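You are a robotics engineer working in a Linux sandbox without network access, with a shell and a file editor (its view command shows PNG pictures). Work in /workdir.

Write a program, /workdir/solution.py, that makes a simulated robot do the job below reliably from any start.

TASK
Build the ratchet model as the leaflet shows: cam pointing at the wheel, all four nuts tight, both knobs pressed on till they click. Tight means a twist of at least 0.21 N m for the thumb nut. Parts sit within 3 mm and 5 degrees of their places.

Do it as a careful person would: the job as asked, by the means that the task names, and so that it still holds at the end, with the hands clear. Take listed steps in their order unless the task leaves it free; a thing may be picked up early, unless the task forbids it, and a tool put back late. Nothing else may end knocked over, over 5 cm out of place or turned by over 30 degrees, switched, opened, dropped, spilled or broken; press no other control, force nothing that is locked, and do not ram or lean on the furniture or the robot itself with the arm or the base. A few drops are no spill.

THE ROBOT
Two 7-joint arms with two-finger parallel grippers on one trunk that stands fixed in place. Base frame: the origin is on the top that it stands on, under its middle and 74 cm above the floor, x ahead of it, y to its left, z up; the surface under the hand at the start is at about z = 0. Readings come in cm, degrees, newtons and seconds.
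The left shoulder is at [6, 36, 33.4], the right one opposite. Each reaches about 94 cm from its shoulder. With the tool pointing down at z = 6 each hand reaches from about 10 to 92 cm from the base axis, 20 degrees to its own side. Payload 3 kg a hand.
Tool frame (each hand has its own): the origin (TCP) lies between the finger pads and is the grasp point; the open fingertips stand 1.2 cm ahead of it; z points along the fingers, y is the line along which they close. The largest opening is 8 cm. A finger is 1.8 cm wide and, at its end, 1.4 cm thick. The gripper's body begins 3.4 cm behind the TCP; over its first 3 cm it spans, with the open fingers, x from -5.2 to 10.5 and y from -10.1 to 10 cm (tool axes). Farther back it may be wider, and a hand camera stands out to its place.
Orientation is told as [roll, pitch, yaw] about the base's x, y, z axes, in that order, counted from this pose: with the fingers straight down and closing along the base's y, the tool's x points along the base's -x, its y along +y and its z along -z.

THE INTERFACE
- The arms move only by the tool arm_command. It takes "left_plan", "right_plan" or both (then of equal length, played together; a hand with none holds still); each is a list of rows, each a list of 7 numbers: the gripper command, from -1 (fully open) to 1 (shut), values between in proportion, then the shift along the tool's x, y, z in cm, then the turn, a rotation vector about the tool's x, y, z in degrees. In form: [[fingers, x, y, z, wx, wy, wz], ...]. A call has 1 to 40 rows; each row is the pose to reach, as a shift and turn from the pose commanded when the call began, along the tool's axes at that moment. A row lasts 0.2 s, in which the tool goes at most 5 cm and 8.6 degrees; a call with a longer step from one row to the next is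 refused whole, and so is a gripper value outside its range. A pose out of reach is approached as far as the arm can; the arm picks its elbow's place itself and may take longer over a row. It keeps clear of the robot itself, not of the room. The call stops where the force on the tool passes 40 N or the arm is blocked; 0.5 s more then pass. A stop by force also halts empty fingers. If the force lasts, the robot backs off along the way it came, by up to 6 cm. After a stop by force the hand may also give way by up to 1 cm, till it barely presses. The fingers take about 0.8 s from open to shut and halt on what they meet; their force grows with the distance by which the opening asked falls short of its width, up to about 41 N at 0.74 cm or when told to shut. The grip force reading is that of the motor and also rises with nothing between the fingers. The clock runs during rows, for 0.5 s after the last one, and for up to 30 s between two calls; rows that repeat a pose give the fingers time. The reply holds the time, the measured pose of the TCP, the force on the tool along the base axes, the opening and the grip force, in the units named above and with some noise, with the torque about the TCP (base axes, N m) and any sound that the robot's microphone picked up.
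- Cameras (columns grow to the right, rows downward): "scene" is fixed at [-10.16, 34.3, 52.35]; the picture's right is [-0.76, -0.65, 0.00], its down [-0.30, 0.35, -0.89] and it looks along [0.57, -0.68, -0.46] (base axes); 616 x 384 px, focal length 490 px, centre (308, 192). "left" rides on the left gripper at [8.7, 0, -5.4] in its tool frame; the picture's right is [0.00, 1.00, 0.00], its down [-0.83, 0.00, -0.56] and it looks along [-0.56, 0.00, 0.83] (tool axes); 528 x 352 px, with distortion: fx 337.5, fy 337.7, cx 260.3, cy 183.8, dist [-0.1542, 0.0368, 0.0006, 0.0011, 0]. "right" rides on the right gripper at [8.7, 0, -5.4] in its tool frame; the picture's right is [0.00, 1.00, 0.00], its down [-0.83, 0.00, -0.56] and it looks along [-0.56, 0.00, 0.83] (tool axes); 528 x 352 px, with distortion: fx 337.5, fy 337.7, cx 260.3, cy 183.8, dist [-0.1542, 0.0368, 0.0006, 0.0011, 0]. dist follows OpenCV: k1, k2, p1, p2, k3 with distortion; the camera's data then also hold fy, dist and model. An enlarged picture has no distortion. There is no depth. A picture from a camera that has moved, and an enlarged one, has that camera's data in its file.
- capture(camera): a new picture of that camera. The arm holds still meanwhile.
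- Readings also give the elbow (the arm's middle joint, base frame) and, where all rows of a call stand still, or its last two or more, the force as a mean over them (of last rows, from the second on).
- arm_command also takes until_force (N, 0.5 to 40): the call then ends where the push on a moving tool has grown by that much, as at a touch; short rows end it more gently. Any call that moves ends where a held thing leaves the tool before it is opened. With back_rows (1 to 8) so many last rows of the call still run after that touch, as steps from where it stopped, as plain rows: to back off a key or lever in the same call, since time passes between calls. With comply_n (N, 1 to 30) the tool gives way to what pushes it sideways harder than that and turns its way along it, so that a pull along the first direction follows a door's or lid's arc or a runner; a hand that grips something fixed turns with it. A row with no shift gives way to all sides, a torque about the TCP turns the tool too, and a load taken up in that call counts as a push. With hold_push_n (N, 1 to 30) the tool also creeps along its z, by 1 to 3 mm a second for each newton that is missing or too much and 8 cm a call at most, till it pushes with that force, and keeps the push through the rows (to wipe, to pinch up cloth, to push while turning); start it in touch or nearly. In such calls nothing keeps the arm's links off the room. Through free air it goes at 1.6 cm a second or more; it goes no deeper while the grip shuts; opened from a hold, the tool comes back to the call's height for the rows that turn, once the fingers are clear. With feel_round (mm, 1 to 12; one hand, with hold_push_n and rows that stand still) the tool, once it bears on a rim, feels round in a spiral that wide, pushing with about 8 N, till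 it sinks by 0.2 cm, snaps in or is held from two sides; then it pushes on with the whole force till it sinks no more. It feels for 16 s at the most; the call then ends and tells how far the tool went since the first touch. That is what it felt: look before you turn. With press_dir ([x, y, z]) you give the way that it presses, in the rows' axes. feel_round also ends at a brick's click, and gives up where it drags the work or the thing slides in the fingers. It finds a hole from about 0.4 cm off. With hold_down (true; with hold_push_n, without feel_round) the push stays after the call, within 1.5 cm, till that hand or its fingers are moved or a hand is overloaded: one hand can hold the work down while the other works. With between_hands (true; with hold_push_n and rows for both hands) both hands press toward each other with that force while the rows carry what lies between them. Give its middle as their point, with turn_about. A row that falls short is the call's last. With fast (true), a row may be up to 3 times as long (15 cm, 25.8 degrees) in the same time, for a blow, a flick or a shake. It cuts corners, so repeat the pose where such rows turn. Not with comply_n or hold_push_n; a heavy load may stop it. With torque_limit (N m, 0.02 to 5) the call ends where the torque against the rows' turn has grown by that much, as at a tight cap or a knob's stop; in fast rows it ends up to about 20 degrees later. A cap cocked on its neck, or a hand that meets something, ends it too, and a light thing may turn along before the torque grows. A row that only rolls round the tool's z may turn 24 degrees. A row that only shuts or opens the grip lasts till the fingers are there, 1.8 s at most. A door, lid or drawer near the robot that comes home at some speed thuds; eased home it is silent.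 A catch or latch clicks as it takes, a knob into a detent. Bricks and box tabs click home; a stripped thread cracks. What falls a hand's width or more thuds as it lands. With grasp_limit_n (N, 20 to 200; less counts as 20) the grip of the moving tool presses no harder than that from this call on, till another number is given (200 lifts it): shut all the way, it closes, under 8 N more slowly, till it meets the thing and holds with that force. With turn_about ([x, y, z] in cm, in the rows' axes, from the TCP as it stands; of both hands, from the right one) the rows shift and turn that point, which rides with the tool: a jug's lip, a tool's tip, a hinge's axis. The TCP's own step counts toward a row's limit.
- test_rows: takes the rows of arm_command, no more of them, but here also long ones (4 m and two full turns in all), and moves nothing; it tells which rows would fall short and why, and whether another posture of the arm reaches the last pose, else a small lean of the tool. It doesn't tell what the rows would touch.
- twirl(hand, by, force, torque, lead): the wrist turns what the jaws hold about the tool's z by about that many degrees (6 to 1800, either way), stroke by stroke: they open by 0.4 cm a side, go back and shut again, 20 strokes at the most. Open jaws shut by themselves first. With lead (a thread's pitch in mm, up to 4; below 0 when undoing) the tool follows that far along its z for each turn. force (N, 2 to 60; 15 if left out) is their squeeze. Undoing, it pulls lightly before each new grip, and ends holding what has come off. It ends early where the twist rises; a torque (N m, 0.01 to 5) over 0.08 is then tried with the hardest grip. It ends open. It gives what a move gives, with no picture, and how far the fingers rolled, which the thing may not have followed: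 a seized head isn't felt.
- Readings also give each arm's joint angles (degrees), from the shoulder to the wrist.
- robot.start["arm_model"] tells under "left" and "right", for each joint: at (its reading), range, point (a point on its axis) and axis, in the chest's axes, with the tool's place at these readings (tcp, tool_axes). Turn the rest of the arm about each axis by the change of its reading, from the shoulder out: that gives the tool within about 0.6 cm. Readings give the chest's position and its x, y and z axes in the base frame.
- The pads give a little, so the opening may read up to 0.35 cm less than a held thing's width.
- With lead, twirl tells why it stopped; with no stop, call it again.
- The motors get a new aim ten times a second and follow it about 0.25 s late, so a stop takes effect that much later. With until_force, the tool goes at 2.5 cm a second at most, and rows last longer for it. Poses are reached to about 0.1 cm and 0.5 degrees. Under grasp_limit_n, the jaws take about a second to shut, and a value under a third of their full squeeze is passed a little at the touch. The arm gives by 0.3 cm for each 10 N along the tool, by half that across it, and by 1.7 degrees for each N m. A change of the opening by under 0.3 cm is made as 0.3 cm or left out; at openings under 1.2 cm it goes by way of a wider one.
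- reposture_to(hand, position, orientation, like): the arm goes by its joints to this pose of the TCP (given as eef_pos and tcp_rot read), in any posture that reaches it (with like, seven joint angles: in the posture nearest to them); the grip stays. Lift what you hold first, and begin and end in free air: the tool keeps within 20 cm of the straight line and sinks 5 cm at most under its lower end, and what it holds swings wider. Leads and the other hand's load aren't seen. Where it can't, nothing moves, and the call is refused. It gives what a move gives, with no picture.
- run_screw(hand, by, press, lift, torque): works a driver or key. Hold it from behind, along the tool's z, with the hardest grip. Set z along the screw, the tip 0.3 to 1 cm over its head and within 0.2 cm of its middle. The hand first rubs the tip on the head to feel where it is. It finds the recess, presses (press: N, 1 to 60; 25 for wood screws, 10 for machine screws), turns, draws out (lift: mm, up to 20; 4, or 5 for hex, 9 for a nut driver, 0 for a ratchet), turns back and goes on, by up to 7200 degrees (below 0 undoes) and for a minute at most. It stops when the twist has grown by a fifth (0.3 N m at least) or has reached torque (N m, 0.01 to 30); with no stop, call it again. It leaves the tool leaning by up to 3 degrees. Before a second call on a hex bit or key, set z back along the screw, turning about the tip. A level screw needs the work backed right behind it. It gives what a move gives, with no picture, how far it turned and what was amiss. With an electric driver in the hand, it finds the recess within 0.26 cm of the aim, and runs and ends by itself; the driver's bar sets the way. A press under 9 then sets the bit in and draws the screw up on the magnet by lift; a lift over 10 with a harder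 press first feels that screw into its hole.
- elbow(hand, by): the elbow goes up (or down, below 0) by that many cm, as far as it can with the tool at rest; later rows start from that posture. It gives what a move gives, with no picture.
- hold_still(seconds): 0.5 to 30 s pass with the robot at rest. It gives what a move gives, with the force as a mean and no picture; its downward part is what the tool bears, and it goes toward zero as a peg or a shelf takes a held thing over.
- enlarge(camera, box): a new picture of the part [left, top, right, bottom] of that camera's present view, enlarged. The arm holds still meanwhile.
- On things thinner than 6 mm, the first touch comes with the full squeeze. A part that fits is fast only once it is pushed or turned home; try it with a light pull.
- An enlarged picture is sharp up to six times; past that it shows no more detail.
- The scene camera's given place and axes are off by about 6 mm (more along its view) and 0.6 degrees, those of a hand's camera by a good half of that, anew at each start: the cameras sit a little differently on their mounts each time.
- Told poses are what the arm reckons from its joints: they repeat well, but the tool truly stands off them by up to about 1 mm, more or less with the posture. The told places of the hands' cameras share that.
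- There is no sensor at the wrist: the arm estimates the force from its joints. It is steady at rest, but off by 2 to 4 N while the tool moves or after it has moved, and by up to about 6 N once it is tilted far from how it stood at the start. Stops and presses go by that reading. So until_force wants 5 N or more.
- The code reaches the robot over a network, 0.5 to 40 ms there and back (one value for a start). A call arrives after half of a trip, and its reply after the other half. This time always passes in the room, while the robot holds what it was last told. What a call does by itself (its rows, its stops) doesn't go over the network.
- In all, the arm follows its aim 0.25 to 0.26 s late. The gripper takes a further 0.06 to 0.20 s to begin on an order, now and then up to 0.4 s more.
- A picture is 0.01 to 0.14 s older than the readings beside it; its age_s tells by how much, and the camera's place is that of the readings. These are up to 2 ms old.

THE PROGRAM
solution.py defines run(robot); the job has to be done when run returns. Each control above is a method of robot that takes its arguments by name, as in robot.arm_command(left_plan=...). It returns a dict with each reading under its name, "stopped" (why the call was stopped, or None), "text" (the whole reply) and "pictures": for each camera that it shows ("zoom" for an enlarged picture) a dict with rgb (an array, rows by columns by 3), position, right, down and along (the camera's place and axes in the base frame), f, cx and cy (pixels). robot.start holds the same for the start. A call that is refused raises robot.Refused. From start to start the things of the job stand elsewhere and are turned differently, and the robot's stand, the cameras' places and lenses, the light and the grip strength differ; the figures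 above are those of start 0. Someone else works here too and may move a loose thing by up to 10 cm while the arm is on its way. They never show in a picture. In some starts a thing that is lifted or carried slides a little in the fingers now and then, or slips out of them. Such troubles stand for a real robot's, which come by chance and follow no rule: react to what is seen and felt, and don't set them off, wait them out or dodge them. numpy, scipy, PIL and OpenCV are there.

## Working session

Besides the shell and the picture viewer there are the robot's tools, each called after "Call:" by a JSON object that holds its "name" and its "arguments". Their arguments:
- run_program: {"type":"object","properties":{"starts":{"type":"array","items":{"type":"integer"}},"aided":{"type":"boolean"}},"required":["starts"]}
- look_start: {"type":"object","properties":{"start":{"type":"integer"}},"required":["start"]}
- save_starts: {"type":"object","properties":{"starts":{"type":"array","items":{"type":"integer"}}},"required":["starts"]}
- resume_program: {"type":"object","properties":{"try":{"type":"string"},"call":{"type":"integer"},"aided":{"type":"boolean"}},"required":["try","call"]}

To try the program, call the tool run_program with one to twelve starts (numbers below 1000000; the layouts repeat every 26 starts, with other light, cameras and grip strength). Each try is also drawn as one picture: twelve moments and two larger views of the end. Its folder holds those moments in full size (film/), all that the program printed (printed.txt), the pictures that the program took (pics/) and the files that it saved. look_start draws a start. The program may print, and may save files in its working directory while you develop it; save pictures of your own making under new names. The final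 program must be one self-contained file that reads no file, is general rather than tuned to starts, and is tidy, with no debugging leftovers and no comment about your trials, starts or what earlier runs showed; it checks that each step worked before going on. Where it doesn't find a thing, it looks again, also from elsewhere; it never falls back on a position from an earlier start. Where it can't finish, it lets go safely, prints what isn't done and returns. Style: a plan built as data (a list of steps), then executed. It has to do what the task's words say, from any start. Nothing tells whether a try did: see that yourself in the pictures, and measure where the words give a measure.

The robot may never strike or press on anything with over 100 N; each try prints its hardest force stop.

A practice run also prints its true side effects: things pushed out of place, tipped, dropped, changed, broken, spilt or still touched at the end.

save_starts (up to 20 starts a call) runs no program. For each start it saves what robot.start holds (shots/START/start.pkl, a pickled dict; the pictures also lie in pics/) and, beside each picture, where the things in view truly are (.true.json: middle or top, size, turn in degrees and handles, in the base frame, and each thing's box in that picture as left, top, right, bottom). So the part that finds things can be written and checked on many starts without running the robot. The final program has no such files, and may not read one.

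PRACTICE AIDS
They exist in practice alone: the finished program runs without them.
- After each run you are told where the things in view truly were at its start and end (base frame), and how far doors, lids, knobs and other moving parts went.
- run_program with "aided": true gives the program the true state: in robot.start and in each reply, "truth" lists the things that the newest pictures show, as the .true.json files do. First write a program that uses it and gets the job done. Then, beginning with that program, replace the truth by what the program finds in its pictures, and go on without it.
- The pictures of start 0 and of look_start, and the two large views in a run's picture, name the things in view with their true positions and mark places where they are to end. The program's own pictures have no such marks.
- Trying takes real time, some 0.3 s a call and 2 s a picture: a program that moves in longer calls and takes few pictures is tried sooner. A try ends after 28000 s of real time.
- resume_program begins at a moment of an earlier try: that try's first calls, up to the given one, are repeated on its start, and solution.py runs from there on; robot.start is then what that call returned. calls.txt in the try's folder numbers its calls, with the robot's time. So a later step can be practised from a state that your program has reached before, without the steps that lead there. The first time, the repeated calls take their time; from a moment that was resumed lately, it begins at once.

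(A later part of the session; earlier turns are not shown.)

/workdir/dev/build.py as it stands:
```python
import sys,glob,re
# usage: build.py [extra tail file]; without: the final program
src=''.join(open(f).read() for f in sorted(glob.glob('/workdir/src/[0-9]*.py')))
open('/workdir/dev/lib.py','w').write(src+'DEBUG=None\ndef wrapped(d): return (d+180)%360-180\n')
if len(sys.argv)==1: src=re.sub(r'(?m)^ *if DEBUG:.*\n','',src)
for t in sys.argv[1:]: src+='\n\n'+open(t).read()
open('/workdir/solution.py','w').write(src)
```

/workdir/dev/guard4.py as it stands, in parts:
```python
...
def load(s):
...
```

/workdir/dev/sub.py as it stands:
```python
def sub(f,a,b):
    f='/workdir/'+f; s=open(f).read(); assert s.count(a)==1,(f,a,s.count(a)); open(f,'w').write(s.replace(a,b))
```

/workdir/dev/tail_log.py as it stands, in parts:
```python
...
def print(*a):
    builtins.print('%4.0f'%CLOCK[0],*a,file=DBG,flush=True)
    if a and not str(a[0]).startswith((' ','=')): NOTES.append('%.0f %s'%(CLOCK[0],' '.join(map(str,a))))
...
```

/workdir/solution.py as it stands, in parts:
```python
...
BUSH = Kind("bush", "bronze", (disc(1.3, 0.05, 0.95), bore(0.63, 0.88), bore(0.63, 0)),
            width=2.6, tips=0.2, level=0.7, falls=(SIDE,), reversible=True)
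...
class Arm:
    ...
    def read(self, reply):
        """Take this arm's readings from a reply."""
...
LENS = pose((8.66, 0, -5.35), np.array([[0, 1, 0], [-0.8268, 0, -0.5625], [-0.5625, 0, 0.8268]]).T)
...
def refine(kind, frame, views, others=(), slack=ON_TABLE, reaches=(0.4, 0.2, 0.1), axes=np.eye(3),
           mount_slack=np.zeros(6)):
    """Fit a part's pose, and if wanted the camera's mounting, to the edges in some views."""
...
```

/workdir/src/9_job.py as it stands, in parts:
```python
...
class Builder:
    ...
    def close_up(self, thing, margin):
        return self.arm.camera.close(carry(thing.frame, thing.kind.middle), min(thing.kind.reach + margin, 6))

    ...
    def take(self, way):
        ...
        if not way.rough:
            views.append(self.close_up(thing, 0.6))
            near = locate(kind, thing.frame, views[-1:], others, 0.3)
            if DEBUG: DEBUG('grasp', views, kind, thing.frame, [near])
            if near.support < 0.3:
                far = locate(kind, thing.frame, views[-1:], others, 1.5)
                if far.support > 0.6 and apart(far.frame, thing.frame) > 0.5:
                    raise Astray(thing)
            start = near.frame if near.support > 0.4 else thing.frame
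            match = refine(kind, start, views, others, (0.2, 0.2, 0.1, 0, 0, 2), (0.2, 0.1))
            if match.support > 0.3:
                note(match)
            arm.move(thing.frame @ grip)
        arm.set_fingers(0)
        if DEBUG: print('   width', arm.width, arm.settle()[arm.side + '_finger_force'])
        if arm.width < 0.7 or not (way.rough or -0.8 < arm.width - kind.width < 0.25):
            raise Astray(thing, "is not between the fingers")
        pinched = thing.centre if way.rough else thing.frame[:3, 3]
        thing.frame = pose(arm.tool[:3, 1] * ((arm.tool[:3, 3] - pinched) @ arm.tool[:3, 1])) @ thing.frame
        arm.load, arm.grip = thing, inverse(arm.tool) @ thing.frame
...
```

```bash
cd /workdir; for f in runs/0[6-8]*/dbg.txt; do if grep -qE "take bush .* lean -?(2[0-9]|3[0-9]|4[0-9])" $f; then echo $f; grep -E "bush" $f | grep -E "take|hover|grasp|hold|placed" | head -6 | cut -c6-135; fi; done | head -90; grep -n "^LEANS" src/*.py; sed -n 365,428p src/9_job.py
```

```text
runs/061_start5/dbg.txt
  take bush right lean -30 lift [ 5.18 -3.03 10.5 ] cost 67/33 
   39 hover bush [ 8.69  0.57  0.01 -4.82] d [-0.11  0.03  0.01 -4.51] 0.89/1.00 T [8.7, 0.5, 0.5] 148.0 t0
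   40 grasp bush [ 9.18  0.31  0.03 18.07] d [ 0.5  -0.26  0.02 18.39] 0.67/0.89 T [8.7, 0.5, 0.5] 148.0 t0
   41 hold bush [ 26.92 -13.73  10.44 119.45] d [ 0.03 -0.09 -0.02 -0.04] 0.64/0.68 T [26.9, -14.2, 10.9] -93.0 t0
   43 hold bush [ 26.73 -13.68   5.06 119.79] d [-0.15 -0.18 -0.03 -0.11] 0.81/0.69 T [26.8, -14.0, 5.6] -92.0 t0
   46 placed bush [ 26.89 -13.44   1.61 113.82] d [-0.02  0.08  0.03 -6.17] 0.95/0.65 T [26.9, -13.5, 2.1] -92.0 t0
runs/063_start0/dbg.txt
  take bush right lean -22 lift [0. 0. 5.] cost 111/39 
   58 hover bush [ 19.8  -37.34   0.01  13.82] d [-0.03  0.    0.01  0.22] 1.00/1.00 T [19.8, -37.3, 0.5] -49.0 t0
   59 grasp bush [ 19.89 -37.33   0.02  21.74] d [0.09 0.01 0.02 8.14] 0.89/0.87 T [19.8, -37.3, 0.5] -49.0 t0
  take bush right lean 0 lift [0. 0. 5.] cost 110/45 
   61 hover bush [ 23.4  -41.65  -0.    -8.17] d [ 0.01 -0.01 -0.   -2.24] 0.94/1.00 T [23.4, -41.6, 0.5] 4.0 t180
   62 grasp bush [ 23.4  -41.66  -0.    -6.14] d [-0.01 -0.02 -0.   -0.21] 0.89/0.82 T [23.4, -41.6, 0.5] 4.0 t180
runs/068_start26/dbg.txt
  take bush left lean -22 lift [ 3.    0.14 10.5 ] cost 93/40 
   46 hover bush [ 19.85 -37.31  -0.     3.93] d [-0.09  0.05 -0.    1.28] 0.98/1.00 T [19.8, -37.3, 0.5] -49.0 t0
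   47 grasp bush [ 20.07 -37.29   0.02  -7.51] d [  0.22   0.02   0.02 -10.15] 0.88/1.00 T [19.8, -37.3, 0.5] -49.0 t0
   48 hold bush [ 33.37 -38.25  10.49  91.09] d [-0.01  0.08  0.06 -0.02] 0.87/0.75 T [33.4, -38.2, 11.0] 39.0 t0
   50 hold bush [ 33.41 -38.39   5.12  91.55] d [0.   0.06 0.02 0.01] 0.80/0.75 T [33.4, -38.4, 5.6] 40.0 t0
   53 placed bush [ 33.36 -38.51   1.56  91.41] d [-0.01 -0.05 -0.03  0.04] 1.00/0.64 T [33.3, -38.4, 2.1] 40.0 t0
runs/068_start31/dbg.txt
  take bush right lean -30 lift [ 2.82  5.3  10.5 ] cost 69/37 
   30 hover bush [8.74 0.54 0.   2.06] d [-0.08 -0.02  0.    0.08] 0.97/1.00 T [8.7, 0.5, 0.5] 148.0 t0
   31 grasp bush [ 8.91  1.03  0.06 17.24] d [ 0.17  0.49  0.06 15.27] 0.74/0.91 T [8.7, 0.5, 0.5] 148.0 t0
   32 hold bush [ 27.05 -13.    10.56  32.17] d [ 0.02  0.42  0.09 -0.05] 0.66/0.80 T [27.0, -13.7, 10.9] 178.0 t0
   34 hold bush [ 26.99 -13.04   5.12  32.25] d [0.02 0.44 0.07 0.12] 0.81/0.81 T [27.0, -13.8, 5.5] 178.0 t0
   37 placed bush [ 26.86 -13.58   1.62  32.24] d [-0.18 -0.13  0.05  0.02] 0.22/0.67 T [26.9, -14.5, 2.9] -179.0 t90
runs/069_start52/dbg.txt
  take bush right lean -22 lift [0. 0. 5.] cost 111/38 
   46 hover bush [ 19.76 -37.33  -0.01   5.96] d [ 0.04  0.02 -0.01  2.03] 0.99/1.00 T [19.8, -37.3, 0.5] -49.0 t0
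   47 grasp bush [ 19.97 -37.31   0.03  11.36] d [0.2  0.02 0.03 7.43] 0.87/1.00 T [19.8, -37.3, 0.5] -49.0 t0
   48 hold bush [ 33.42 -38.43  10.5   16.15] d [0.13 0.01 0.03 0.01] 0.71/0.74 T [33.4, -38.5, 11.0] -37.0 t1
   50 hold bush [ 33.23 -38.46   5.12  16.2 ] d [ 0.02  0.    0.01 -0.01] 0.80/0.74 T [33.1, -38.5, 5.6] -37.0 t0
   53 placed bush [ 33.22 -38.46   1.56  15.14] d [ 0.   -0.04 -0.01 -0.92] 1.00/0.64 T [33.3, -38.5, 2.1] -37.0 t0
runs/074_start78/dbg.txt
  take bush right lean -22 lift [0. 0. 5.] cost 112/37 
   53 hover bush [ 19.85 -37.29   0.     0.58] d [-0.02  0.01  0.   -0.02] 1.00/1.00 T [19.8, -37.3, 0.5] -49.0 t0
   54 grasp bush [ 19.98 -37.3    0.04   8.5 ] d [ 0.13 -0.    0.04  7.9 ] 0.86/0.97 T [19.8, -37.3, 0.5] -49.0 t0
   55 hold bush [ 33.44 -38.38  10.5    0.93] d [ 0.13  0.01  0.04 -0.01] 0.74/0.73 T [33.2, -38.4, 11.0] -49.0 t0
   57 hold bush [ 33.34 -38.4    5.12   0.86] d [ 0.    0.01  0.   -0.11] 0.74/0.73 T [33.1, -38.4, 5.5] -49.0 t0
   60 placed bush [ 33.31 -38.42   1.63   1.98] d [-0.01 -0.01  0.02  0.89] 0.96/0.63 T [33.3, -38.4, 2.1] -49.0 t0
runs/074_start83/dbg.txt
  take bush right lean -30 lift [ 5.21 -2.97 10.5 ] cost 60/37 
   32 hover bush [ 8.7   0.61  0.01 -1.63] d [-0.2   0.06  0.01 -1.97] 0.85/1.00 T [8.7, 0.5, 0.5] 148.0 t0
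   33 grasp bush [  9.23   0.32   0.02 -20.09] d [  0.53  -0.29   0.01 -20.43] 0.66/0.89 T [8.7, 0.5, 0.5] 148.0 t0
   34 hold bush [ 27.08 -13.12  10.41 120.54] d [-0.    0.18 -0.06 -0.05] 0.85/0.73 T [27.1, -13.9, 10.9] -92.0 t0
   36 hold bush [ 27.09 -13.55   4.97 120.86] d [ 0.02 -0.14 -0.    0.03] 0.96/0.74 T [27.0, -14.1, 5.5] -92.0 t3
   39 placed bush [ 27.   -13.34   1.55 125.13] d [-0.06  0.05  0.02  4.17] 0.96/0.64 T [27.0, -13.3, 2.1] -92.0 t0
runs/088_start104/dbg.txt
  take bush right lean -22 lift [0. 0. 5.] cost 110/39 
   46 hover bush [ 19.93 -37.3   -0.02  -3.82] d [ 0.12  0.11 -0.02 -9.59] 0.99/1.00 T [19.8, -37.3, 0.5] -49.0 t0
   47 grasp bush [ 20.14 -37.27  -0.    -5.86] d [  0.21   0.03   0.02 -11.62] 0.88/1.00 T [19.8, -37.3, 0.5] -49.0 t0
   48 hold bush [ 33.5  -38.42  10.58  16.49] d [0.14 0.02 0.07 0.09] 0.79/0.74 T [33.3, -38.5, 11.1] -38.0 t0
   50 hold bush [ 33.39 -38.42   5.13  16.  ] d [ 0.03  0.    0.01 -0.04] 0.80/0.74 T [33.2, -38.5, 5.6] -39.0 t0
   53 placed bush [ 33.28 -38.47   1.55  16.19] d [-0.05 -0.03 -0.01 -0.04] 0.99/0.64 T [33.3, -38.4, 2.1] -39.0 t0
runs/088_start109/dbg.txt
  take bush right lean -30 lift [ 2.97  5.22 10.5 ] cost 67/35 
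   44 hover bush [ 8.7   0.51  0.   -1.59] d [-0.01 -0.1   0.   -1.95] 0.98/1.00 T [8.7, 0.5, 0.5] 148.0 t0
   45 grasp bush [ 9.02  0.97  0.05 17.85] d [ 0.31  0.46  0.04 17.49] 0.75/0.90 T [8.7, 0.5, 0.5] 148.0 t0
   46 hold bush [ 26.97 -13.14  10.53  32.5 ] d [ 0.    0.24  0.08 -0.16] 0.74/0.71 T [27.0, -13.9, 10.9] -180.0 t0
   48 hold bush [ 26.99 -12.78   5.17  33.1 ] d [-0.01  0.57  0.07  0.2 ] 0.71/0.87 T [27.0, -14.1, 5.5] -180.0 t0
   51 placed bush [ 26.98 -13.31   1.58  32.82] d [0. 0. 0. 0.] 0.00/0.63 T [14.4, -34.3, 1.3] 30.0 t90
src/8_planner.py:8:LEANS = (0, 12, -12, 24, -22, 36, -30, 45, 52, 58)
        seat = place.seat if thing.kind.closing else pose(place.seat[:3, 3], turn("z", yaw_of(seat)))

        def go_to(height, **guards):
            return arm.move(raised(self.base.frame @ seat, height - seat[2, 3]) @ inverse(arm.grip), **guards)

        self.come_over(arm, approach)
        self.check_hold()
        views = [arm.camera.wide()]
        self.measure_base(views)
        arm.failed.append(approach.tool)
        go_to(min(thing.frame[2, 3], CARRY_HEIGHT - 1.5))
        go_to(place.entry + 0.7, until_force=10)
        self.check_hold()
        self.measure_base(views + [arm.camera.wide()])
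        go_to(place.entry + 0.3, step=0.3)
        return seat

    def lower(self, place, seat):
        """Let the load down its post, feeling for the way in if it comes to stand on the rim."""
        arm, thing = self.arm, self.arm.load
        goal = raised(self.base.frame @ seat, place.rest)
        on_rim = max(place.entry - goal[2, 3] - 1.0, (place.entry - goal[2, 3]) / 2)
        for force in (7, 10, 10, 12):
            arm.move(raised(goal, -0.25) @ inverse(arm.grip), step=0.3, until_force=force)
            height = thing.frame[2, 3] - goal[2, 3]
            if DEBUG: print('   down %.2f' % height, arm.force)
            if height < 0.15:
                break
            if force == 10 and height > on_rim:
                arm.play(np.zeros((3, 6)), hold_push_n=8, feel_round=3, press_dir=(-arm.tool[2, :3]).tolist())
                if thing.frame[2, 3] < goal[2, 3] + height - 0.15:
                    goal = pose((*thing.frame[:2, 3], goal[2, 3]), goal[:3, :3])
        if height > on_rim:
            raise Trouble(f"the {thing.kind.name} does not go onto its post")
        thing.proud = height

    def put(self, place):
        """Fetch a part, put it on its post, and see that it sits well; if it does not, it counts as loose again."""
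        thing = self.seated(place)
        if not thing:
            for neighbour in place.beside:
                self.put(neighbour)
            way = self.fetch(place)
            arm, thing = way.arm, way.thing
            seat = self.bring(place, way.put)
            thing.proud, clicks = np.inf, arm.clicks
            with suppress(Slipped):
                self.lower(place, seat)
            arm.load, thing.seat, thing.clicked = None, raised(seat, place.rest), arm.clicks > clicks
            self.scene.move_base(self.base.frame)
            arm.set_fingers(release_opening(thing.kind))
            arm.rise_to(way.put.height)
            arm.set_fingers(OPEN)
        try:
            error = self.measure_seated(thing)
        except Astray as trouble:
            trouble.thing.seat = None
            self.strayed.add(trouble.thing.kind)
            raise
        if DEBUG: print('   placed', error[[0, 1, 2, 5]].round(2))
        thing.proud = min(thing.proud, error[2])
        if thing.proud > 0.4 or (thing.kind.closing and abs(error[5]) > 3.5):
            thing.frame, thing.seat = thing.frame @ screw(error), None
            raise Trouble(f"the {thing.kind.name} does not sit well")
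```

```bash
cd /workdir/dev; python3 - <<'EOF'
from off import *
for r,i in(('088_start109',46),('074_start83',34),('088_start104',48),('074_start78',55)):
    l=pickle.load(open(f'/workdir/runs/{r}/log.pkl','rb'))['log'][i]; print(r,l['tag'],(l['views'][0]['tool']@LENS-l['frame'])[:3,3],BUSH.height)
EOF
python3 - <<'EOF'
from sub import sub
sub('src/9_job.py','''            start = near.frame if near.support > 0.4 else thing.frame
            match = refine(kind, start, views, others, (0.2, 0.2, 0.1, 0, 0, 2), (0.2, 0.1))
            if match.support > 0.3:
''','''            match, rival = (refine(kind, start, views, others, (0.2, 0.2, 0.1, 0, 0, 2), (0.2, 0.1))
                            for start in (thing.frame, near.frame))
            match = rival if near.support > 0.4 and rival.support > match.support + 0.1 else match
            if match.support > 0.3:
''')
sub('src/9_job.py','''        arm, thing = self.arm, self.arm.load
        views, axes = [self.close_up(thing, 0.8)]''','''        arm, thing = self.arm, self.arm.load
        if thing.kind is BUSH and (arm.tool @ LENS - thing.frame)[2, 3] < BUSH.height + 1.4:
            return    # seen edge-on, the plain ring does not show how far away it is
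        views, axes = [self.close_up(thing, 0.8)]''')
EOF
python3 build.py; cd ..; python3 -m py_compile solution.py; awk 'length>120' solution.py | head; grep -c DEBUG solution.py; python3 -m pyflakes solution.py 2>&1 | head; wc -l solution.py; grep -n "#" solution.py | grep -iE "start [0-9]|trial|run [0-9]|earlier|debug"
```

```text
088_start109 hold [-0.47 10.17  2.04] 0.95
074_start83 hold [-0.09 10.16  2.  ] 0.95
088_start104 hold [9.64 2.81 3.32] 0.95
074_start78 hold [10.05  0.15  3.32] 0.95
0
python3.13: No module named pyflakes
2602 solution.py
```

```bash
cd /workdir/dev; sed -i 's/BUSH.height + 1.4:/BUSH.height + 1.7:/' ../src/9_job.py; python3 build.py; cd ..; python3 - <<'EOF'
import ast,re,collections
s=open('solution.py').read(); t=ast.parse(s)
words=collections.Counter(re.findall(r'[A-Za-z_]\w*',s))
for n in ast.walk(t):
    names=[]
    if isinstance(n,(ast.FunctionDef,ast.ClassDef)): names=[n.name]
    elif isinstance(n,ast.Name) and isinstance(n.ctx,ast.Store): names=[n.id]
    elif isinstance(n,ast.alias): names=[(n.asname or n.name).split('.')[0]]
    elif isinstance(n,ast.Attribute) and isinstance(n.ctx,ast.Store): names=[n.attr]
    for m in names:
        if words[m]<2 and not m.startswith('_'): print('unused',m,getattr(n,'lineno',''))
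print(re.findall(r'open\(|pickle|truth|imwrite',s))
EOF
head -32 solution.py; grep -n "while to_go" -A24 solution.py; tail -78 solution.py
```

```text
[]
"""Build the ratchet model as its leaflet shows.

The hand cameras survey the table and measure every part against its drawing; the arms move on paths
checked against what was seen.  The job itself is the list PLAN near the end of the file.
Lengths are in cm, angles in degrees, forces in N; a pose is a 4 x 4 matrix in the base frame.
"""
import itertools
from contextlib import suppress
from dataclasses import dataclass, replace
from functools import cache, cached_property, lru_cache

import cv2
import numpy as np
from scipy import ndimage
from scipy.spatial.transform import Rotation


class Trouble(Exception):
    """Something did not go as planned; the step may be tried again."""


class Refusal(Trouble):
    """The arm cannot make a move."""


class Missing(Trouble):
    """The whole table has been searched for a part in vain."""


class Astray(Trouble):
    """A thing is not where it was thought to be."""

2438:        while to_go() > 40:
2439-            stroke(to_go(), torque_limit=0.8)
2440-        held = itertools.accumulate("torque" in stroke(SHORT_STROKE, torque_limit=TIGHT) for _ in range(24))
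2441-        if 3 not in held:
2442-            raise Trouble("the nut does not come tight")
2443-        # a stroke that is stopped recoils and may ease the nut, so gentler ones follow that run to their end
2444-        if any(stroke(widest, torque_limit=3 * TIGHT, fast=True) for _ in range(round(WRING / widest))):
2445-            wrung = 0
2446-            for _ in range(20):
2447-                wrung = wrung / 2 if stroke(SHORT_STROKE) else wrung + min(SHORT_STROKE, widest)
2448-                if wrung >= 3 * SHORT_STROKE:
2449-                    break
2450-            else:
2451-                raise Trouble("the hand is stopped again and again")
2452-        arm.rise_to(approach.height)
2453-        arm.set_fingers(OPEN)
2454-        error = self.measure_seated(nut)
2455-        if error[2] > 0.15:
2456-            nut.seat = raised(nut.seat, error[2])
2457-            raise Trouble("the nut is not down on the cover")
2458-
2459-    def press(self, place):
2460-        """Press a knob down its shaft with shut fingers until it clicks."""
2461-        knob = self.seated(place)
2462-        grips = [raised(grip_for(knob.kind, 0, lean), knob.kind.height - knob.kind.tips) for lean in LEANS[:5]]
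        self.arm.set_fingers(OPEN)
        if thing and thing.kind is not BASE and thing.seat is None:
            doubted.append(thing)
            if thing.kind.falls and (isinstance(trouble, Slipped) or thing.kind in self.strayed):
                scene.fallen.add(thing.kind)
            self.strayed.add(thing.kind)
        else:
            scene.find_base(scene.look_over(self.arm.camera, self.base.frame[:3, 3]))
        for thing in set(doubted):
            scene.find_again(self.arm.camera, thing)

    def attempt(self, step):
        """Carry out a step, with several tries; tells whether it got done."""
        troubles = []
        for arm in self.arms:
            arm.failed = []
        while len(troubles) < TRIES and sum(isinstance(trouble, Missing) for trouble in troubles) < SEARCHES:
            try:
                if troubles:
                    self.recover(troubles[-1])
                step.action(self, *step.arguments)
                return True
            except (Trouble, ValueError, IndexError, cv2.error) as trouble:
                print(f"{step.words}: {trouble}")
                troubles.append(trouble)
        return False


# ---------------------------------------------------------------- the plan

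@dataclass
class Step:
    words: str
    action: object
    arguments: tuple = ()


def putting(place, where):
    return Step(f"put the {place.kind.name} {where}", Builder.put, (place,))


STUD_TOP = FACE + 5.7
PAWLS = (Place(GREEN_PAWL, upright(*PAWL_PINS[0], FACE), FACE + 2.2),
         Place(RED_PAWL, upright(*PAWL_PINS[1], FACE), FACE + 2.2))
CAM_PLACE = Place(CAM, upright(*CAM_PIN, FACE), FACE + 2.2, beside=PAWLS)
NUTS = [Place(NUT, upright(*stud, 5.88), STUD_TOP, rest=0.74) for stud in STUDS]
KNOBS = [Place(YELLOW_KNOB, upright(*CAM_PIN, 6.1), FACE + 5.8, rest=0.18),
         Place(PURPLE_KNOB, upright(*MAIN_POST, 6.1), FACE + 6.0, rest=0.18)]
PLAN = [
    Step("find the parts", Builder.survey),
    Step("make room for the works", Builder.make_room, (ROOM_FOR_WORKS,)),
    putting(Place(BUSH, upright(*MAIN_POST, FACE), FACE + 2.8), "on the main post"),
    putting(Place(WHEEL, upright(*MAIN_POST, FACE + 1.0), FACE + 2.8), "on the bush"),
    *(putting(place, "on its pin") for place in PAWLS),
    putting(CAM_PLACE, "between the pawls, pointing at the wheel"),
    putting(Place(BLOCK, upright(1.8, 5.2, FACE), FACE + 1.6, beside=PAWLS[:1]), "beside the green pawl"),
    putting(Place(BLOCK, upright(1.8, -5.2, FACE, 180), FACE + 1.6, beside=PAWLS[1:]), "beside the red pawl"),
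    Step("make room for the spacers", Builder.make_room, (ROOM_FOR_SPACERS,)),
    *(putting(Place(SPACER, upright(*stud, FACE), STUD_TOP), f"on stud {n}") for n, stud in enumerate(STUDS, 1)),
    putting(Place(COVER, upright(0, 0, FACE + 3.8), FACE + 6.0, beside=(*PAWLS, CAM_PLACE)), "on the spacers"),
    Step("make room for the nuts", Builder.make_room, (ROOM_FOR_NUTS,)),
    *(step for n, place in enumerate(NUTS, 1)
      for step in (putting(place, f"on stud {n}"), Step(f"tighten nut {n}", Builder.tighten, (place,)))),
    *(step for place in KNOBS
      for step in (putting(place, "on its shaft"), Step(f"press the {place.kind.name} on", Builder.press, (place,)))),
    Step("see that the cam points at the wheel", Builder.aim, (CAM_PLACE, KNOBS[0])),
    Step("take the hands clear", Builder.withdraw),
]


def run(robot):
    builder = Builder(robot)
    for number, step in enumerate(PLAN):
        if not builder.attempt(step):
            builder.attempt(PLAN[-1])
            print("Not done: " + "; ".join(step.words for step in PLAN[number:]) + ".")
            return
    print("The ratchet model is built.")
```

```bash
cd /workdir; cp solution.py dev/final_b.py
```

```text
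(no output)
```

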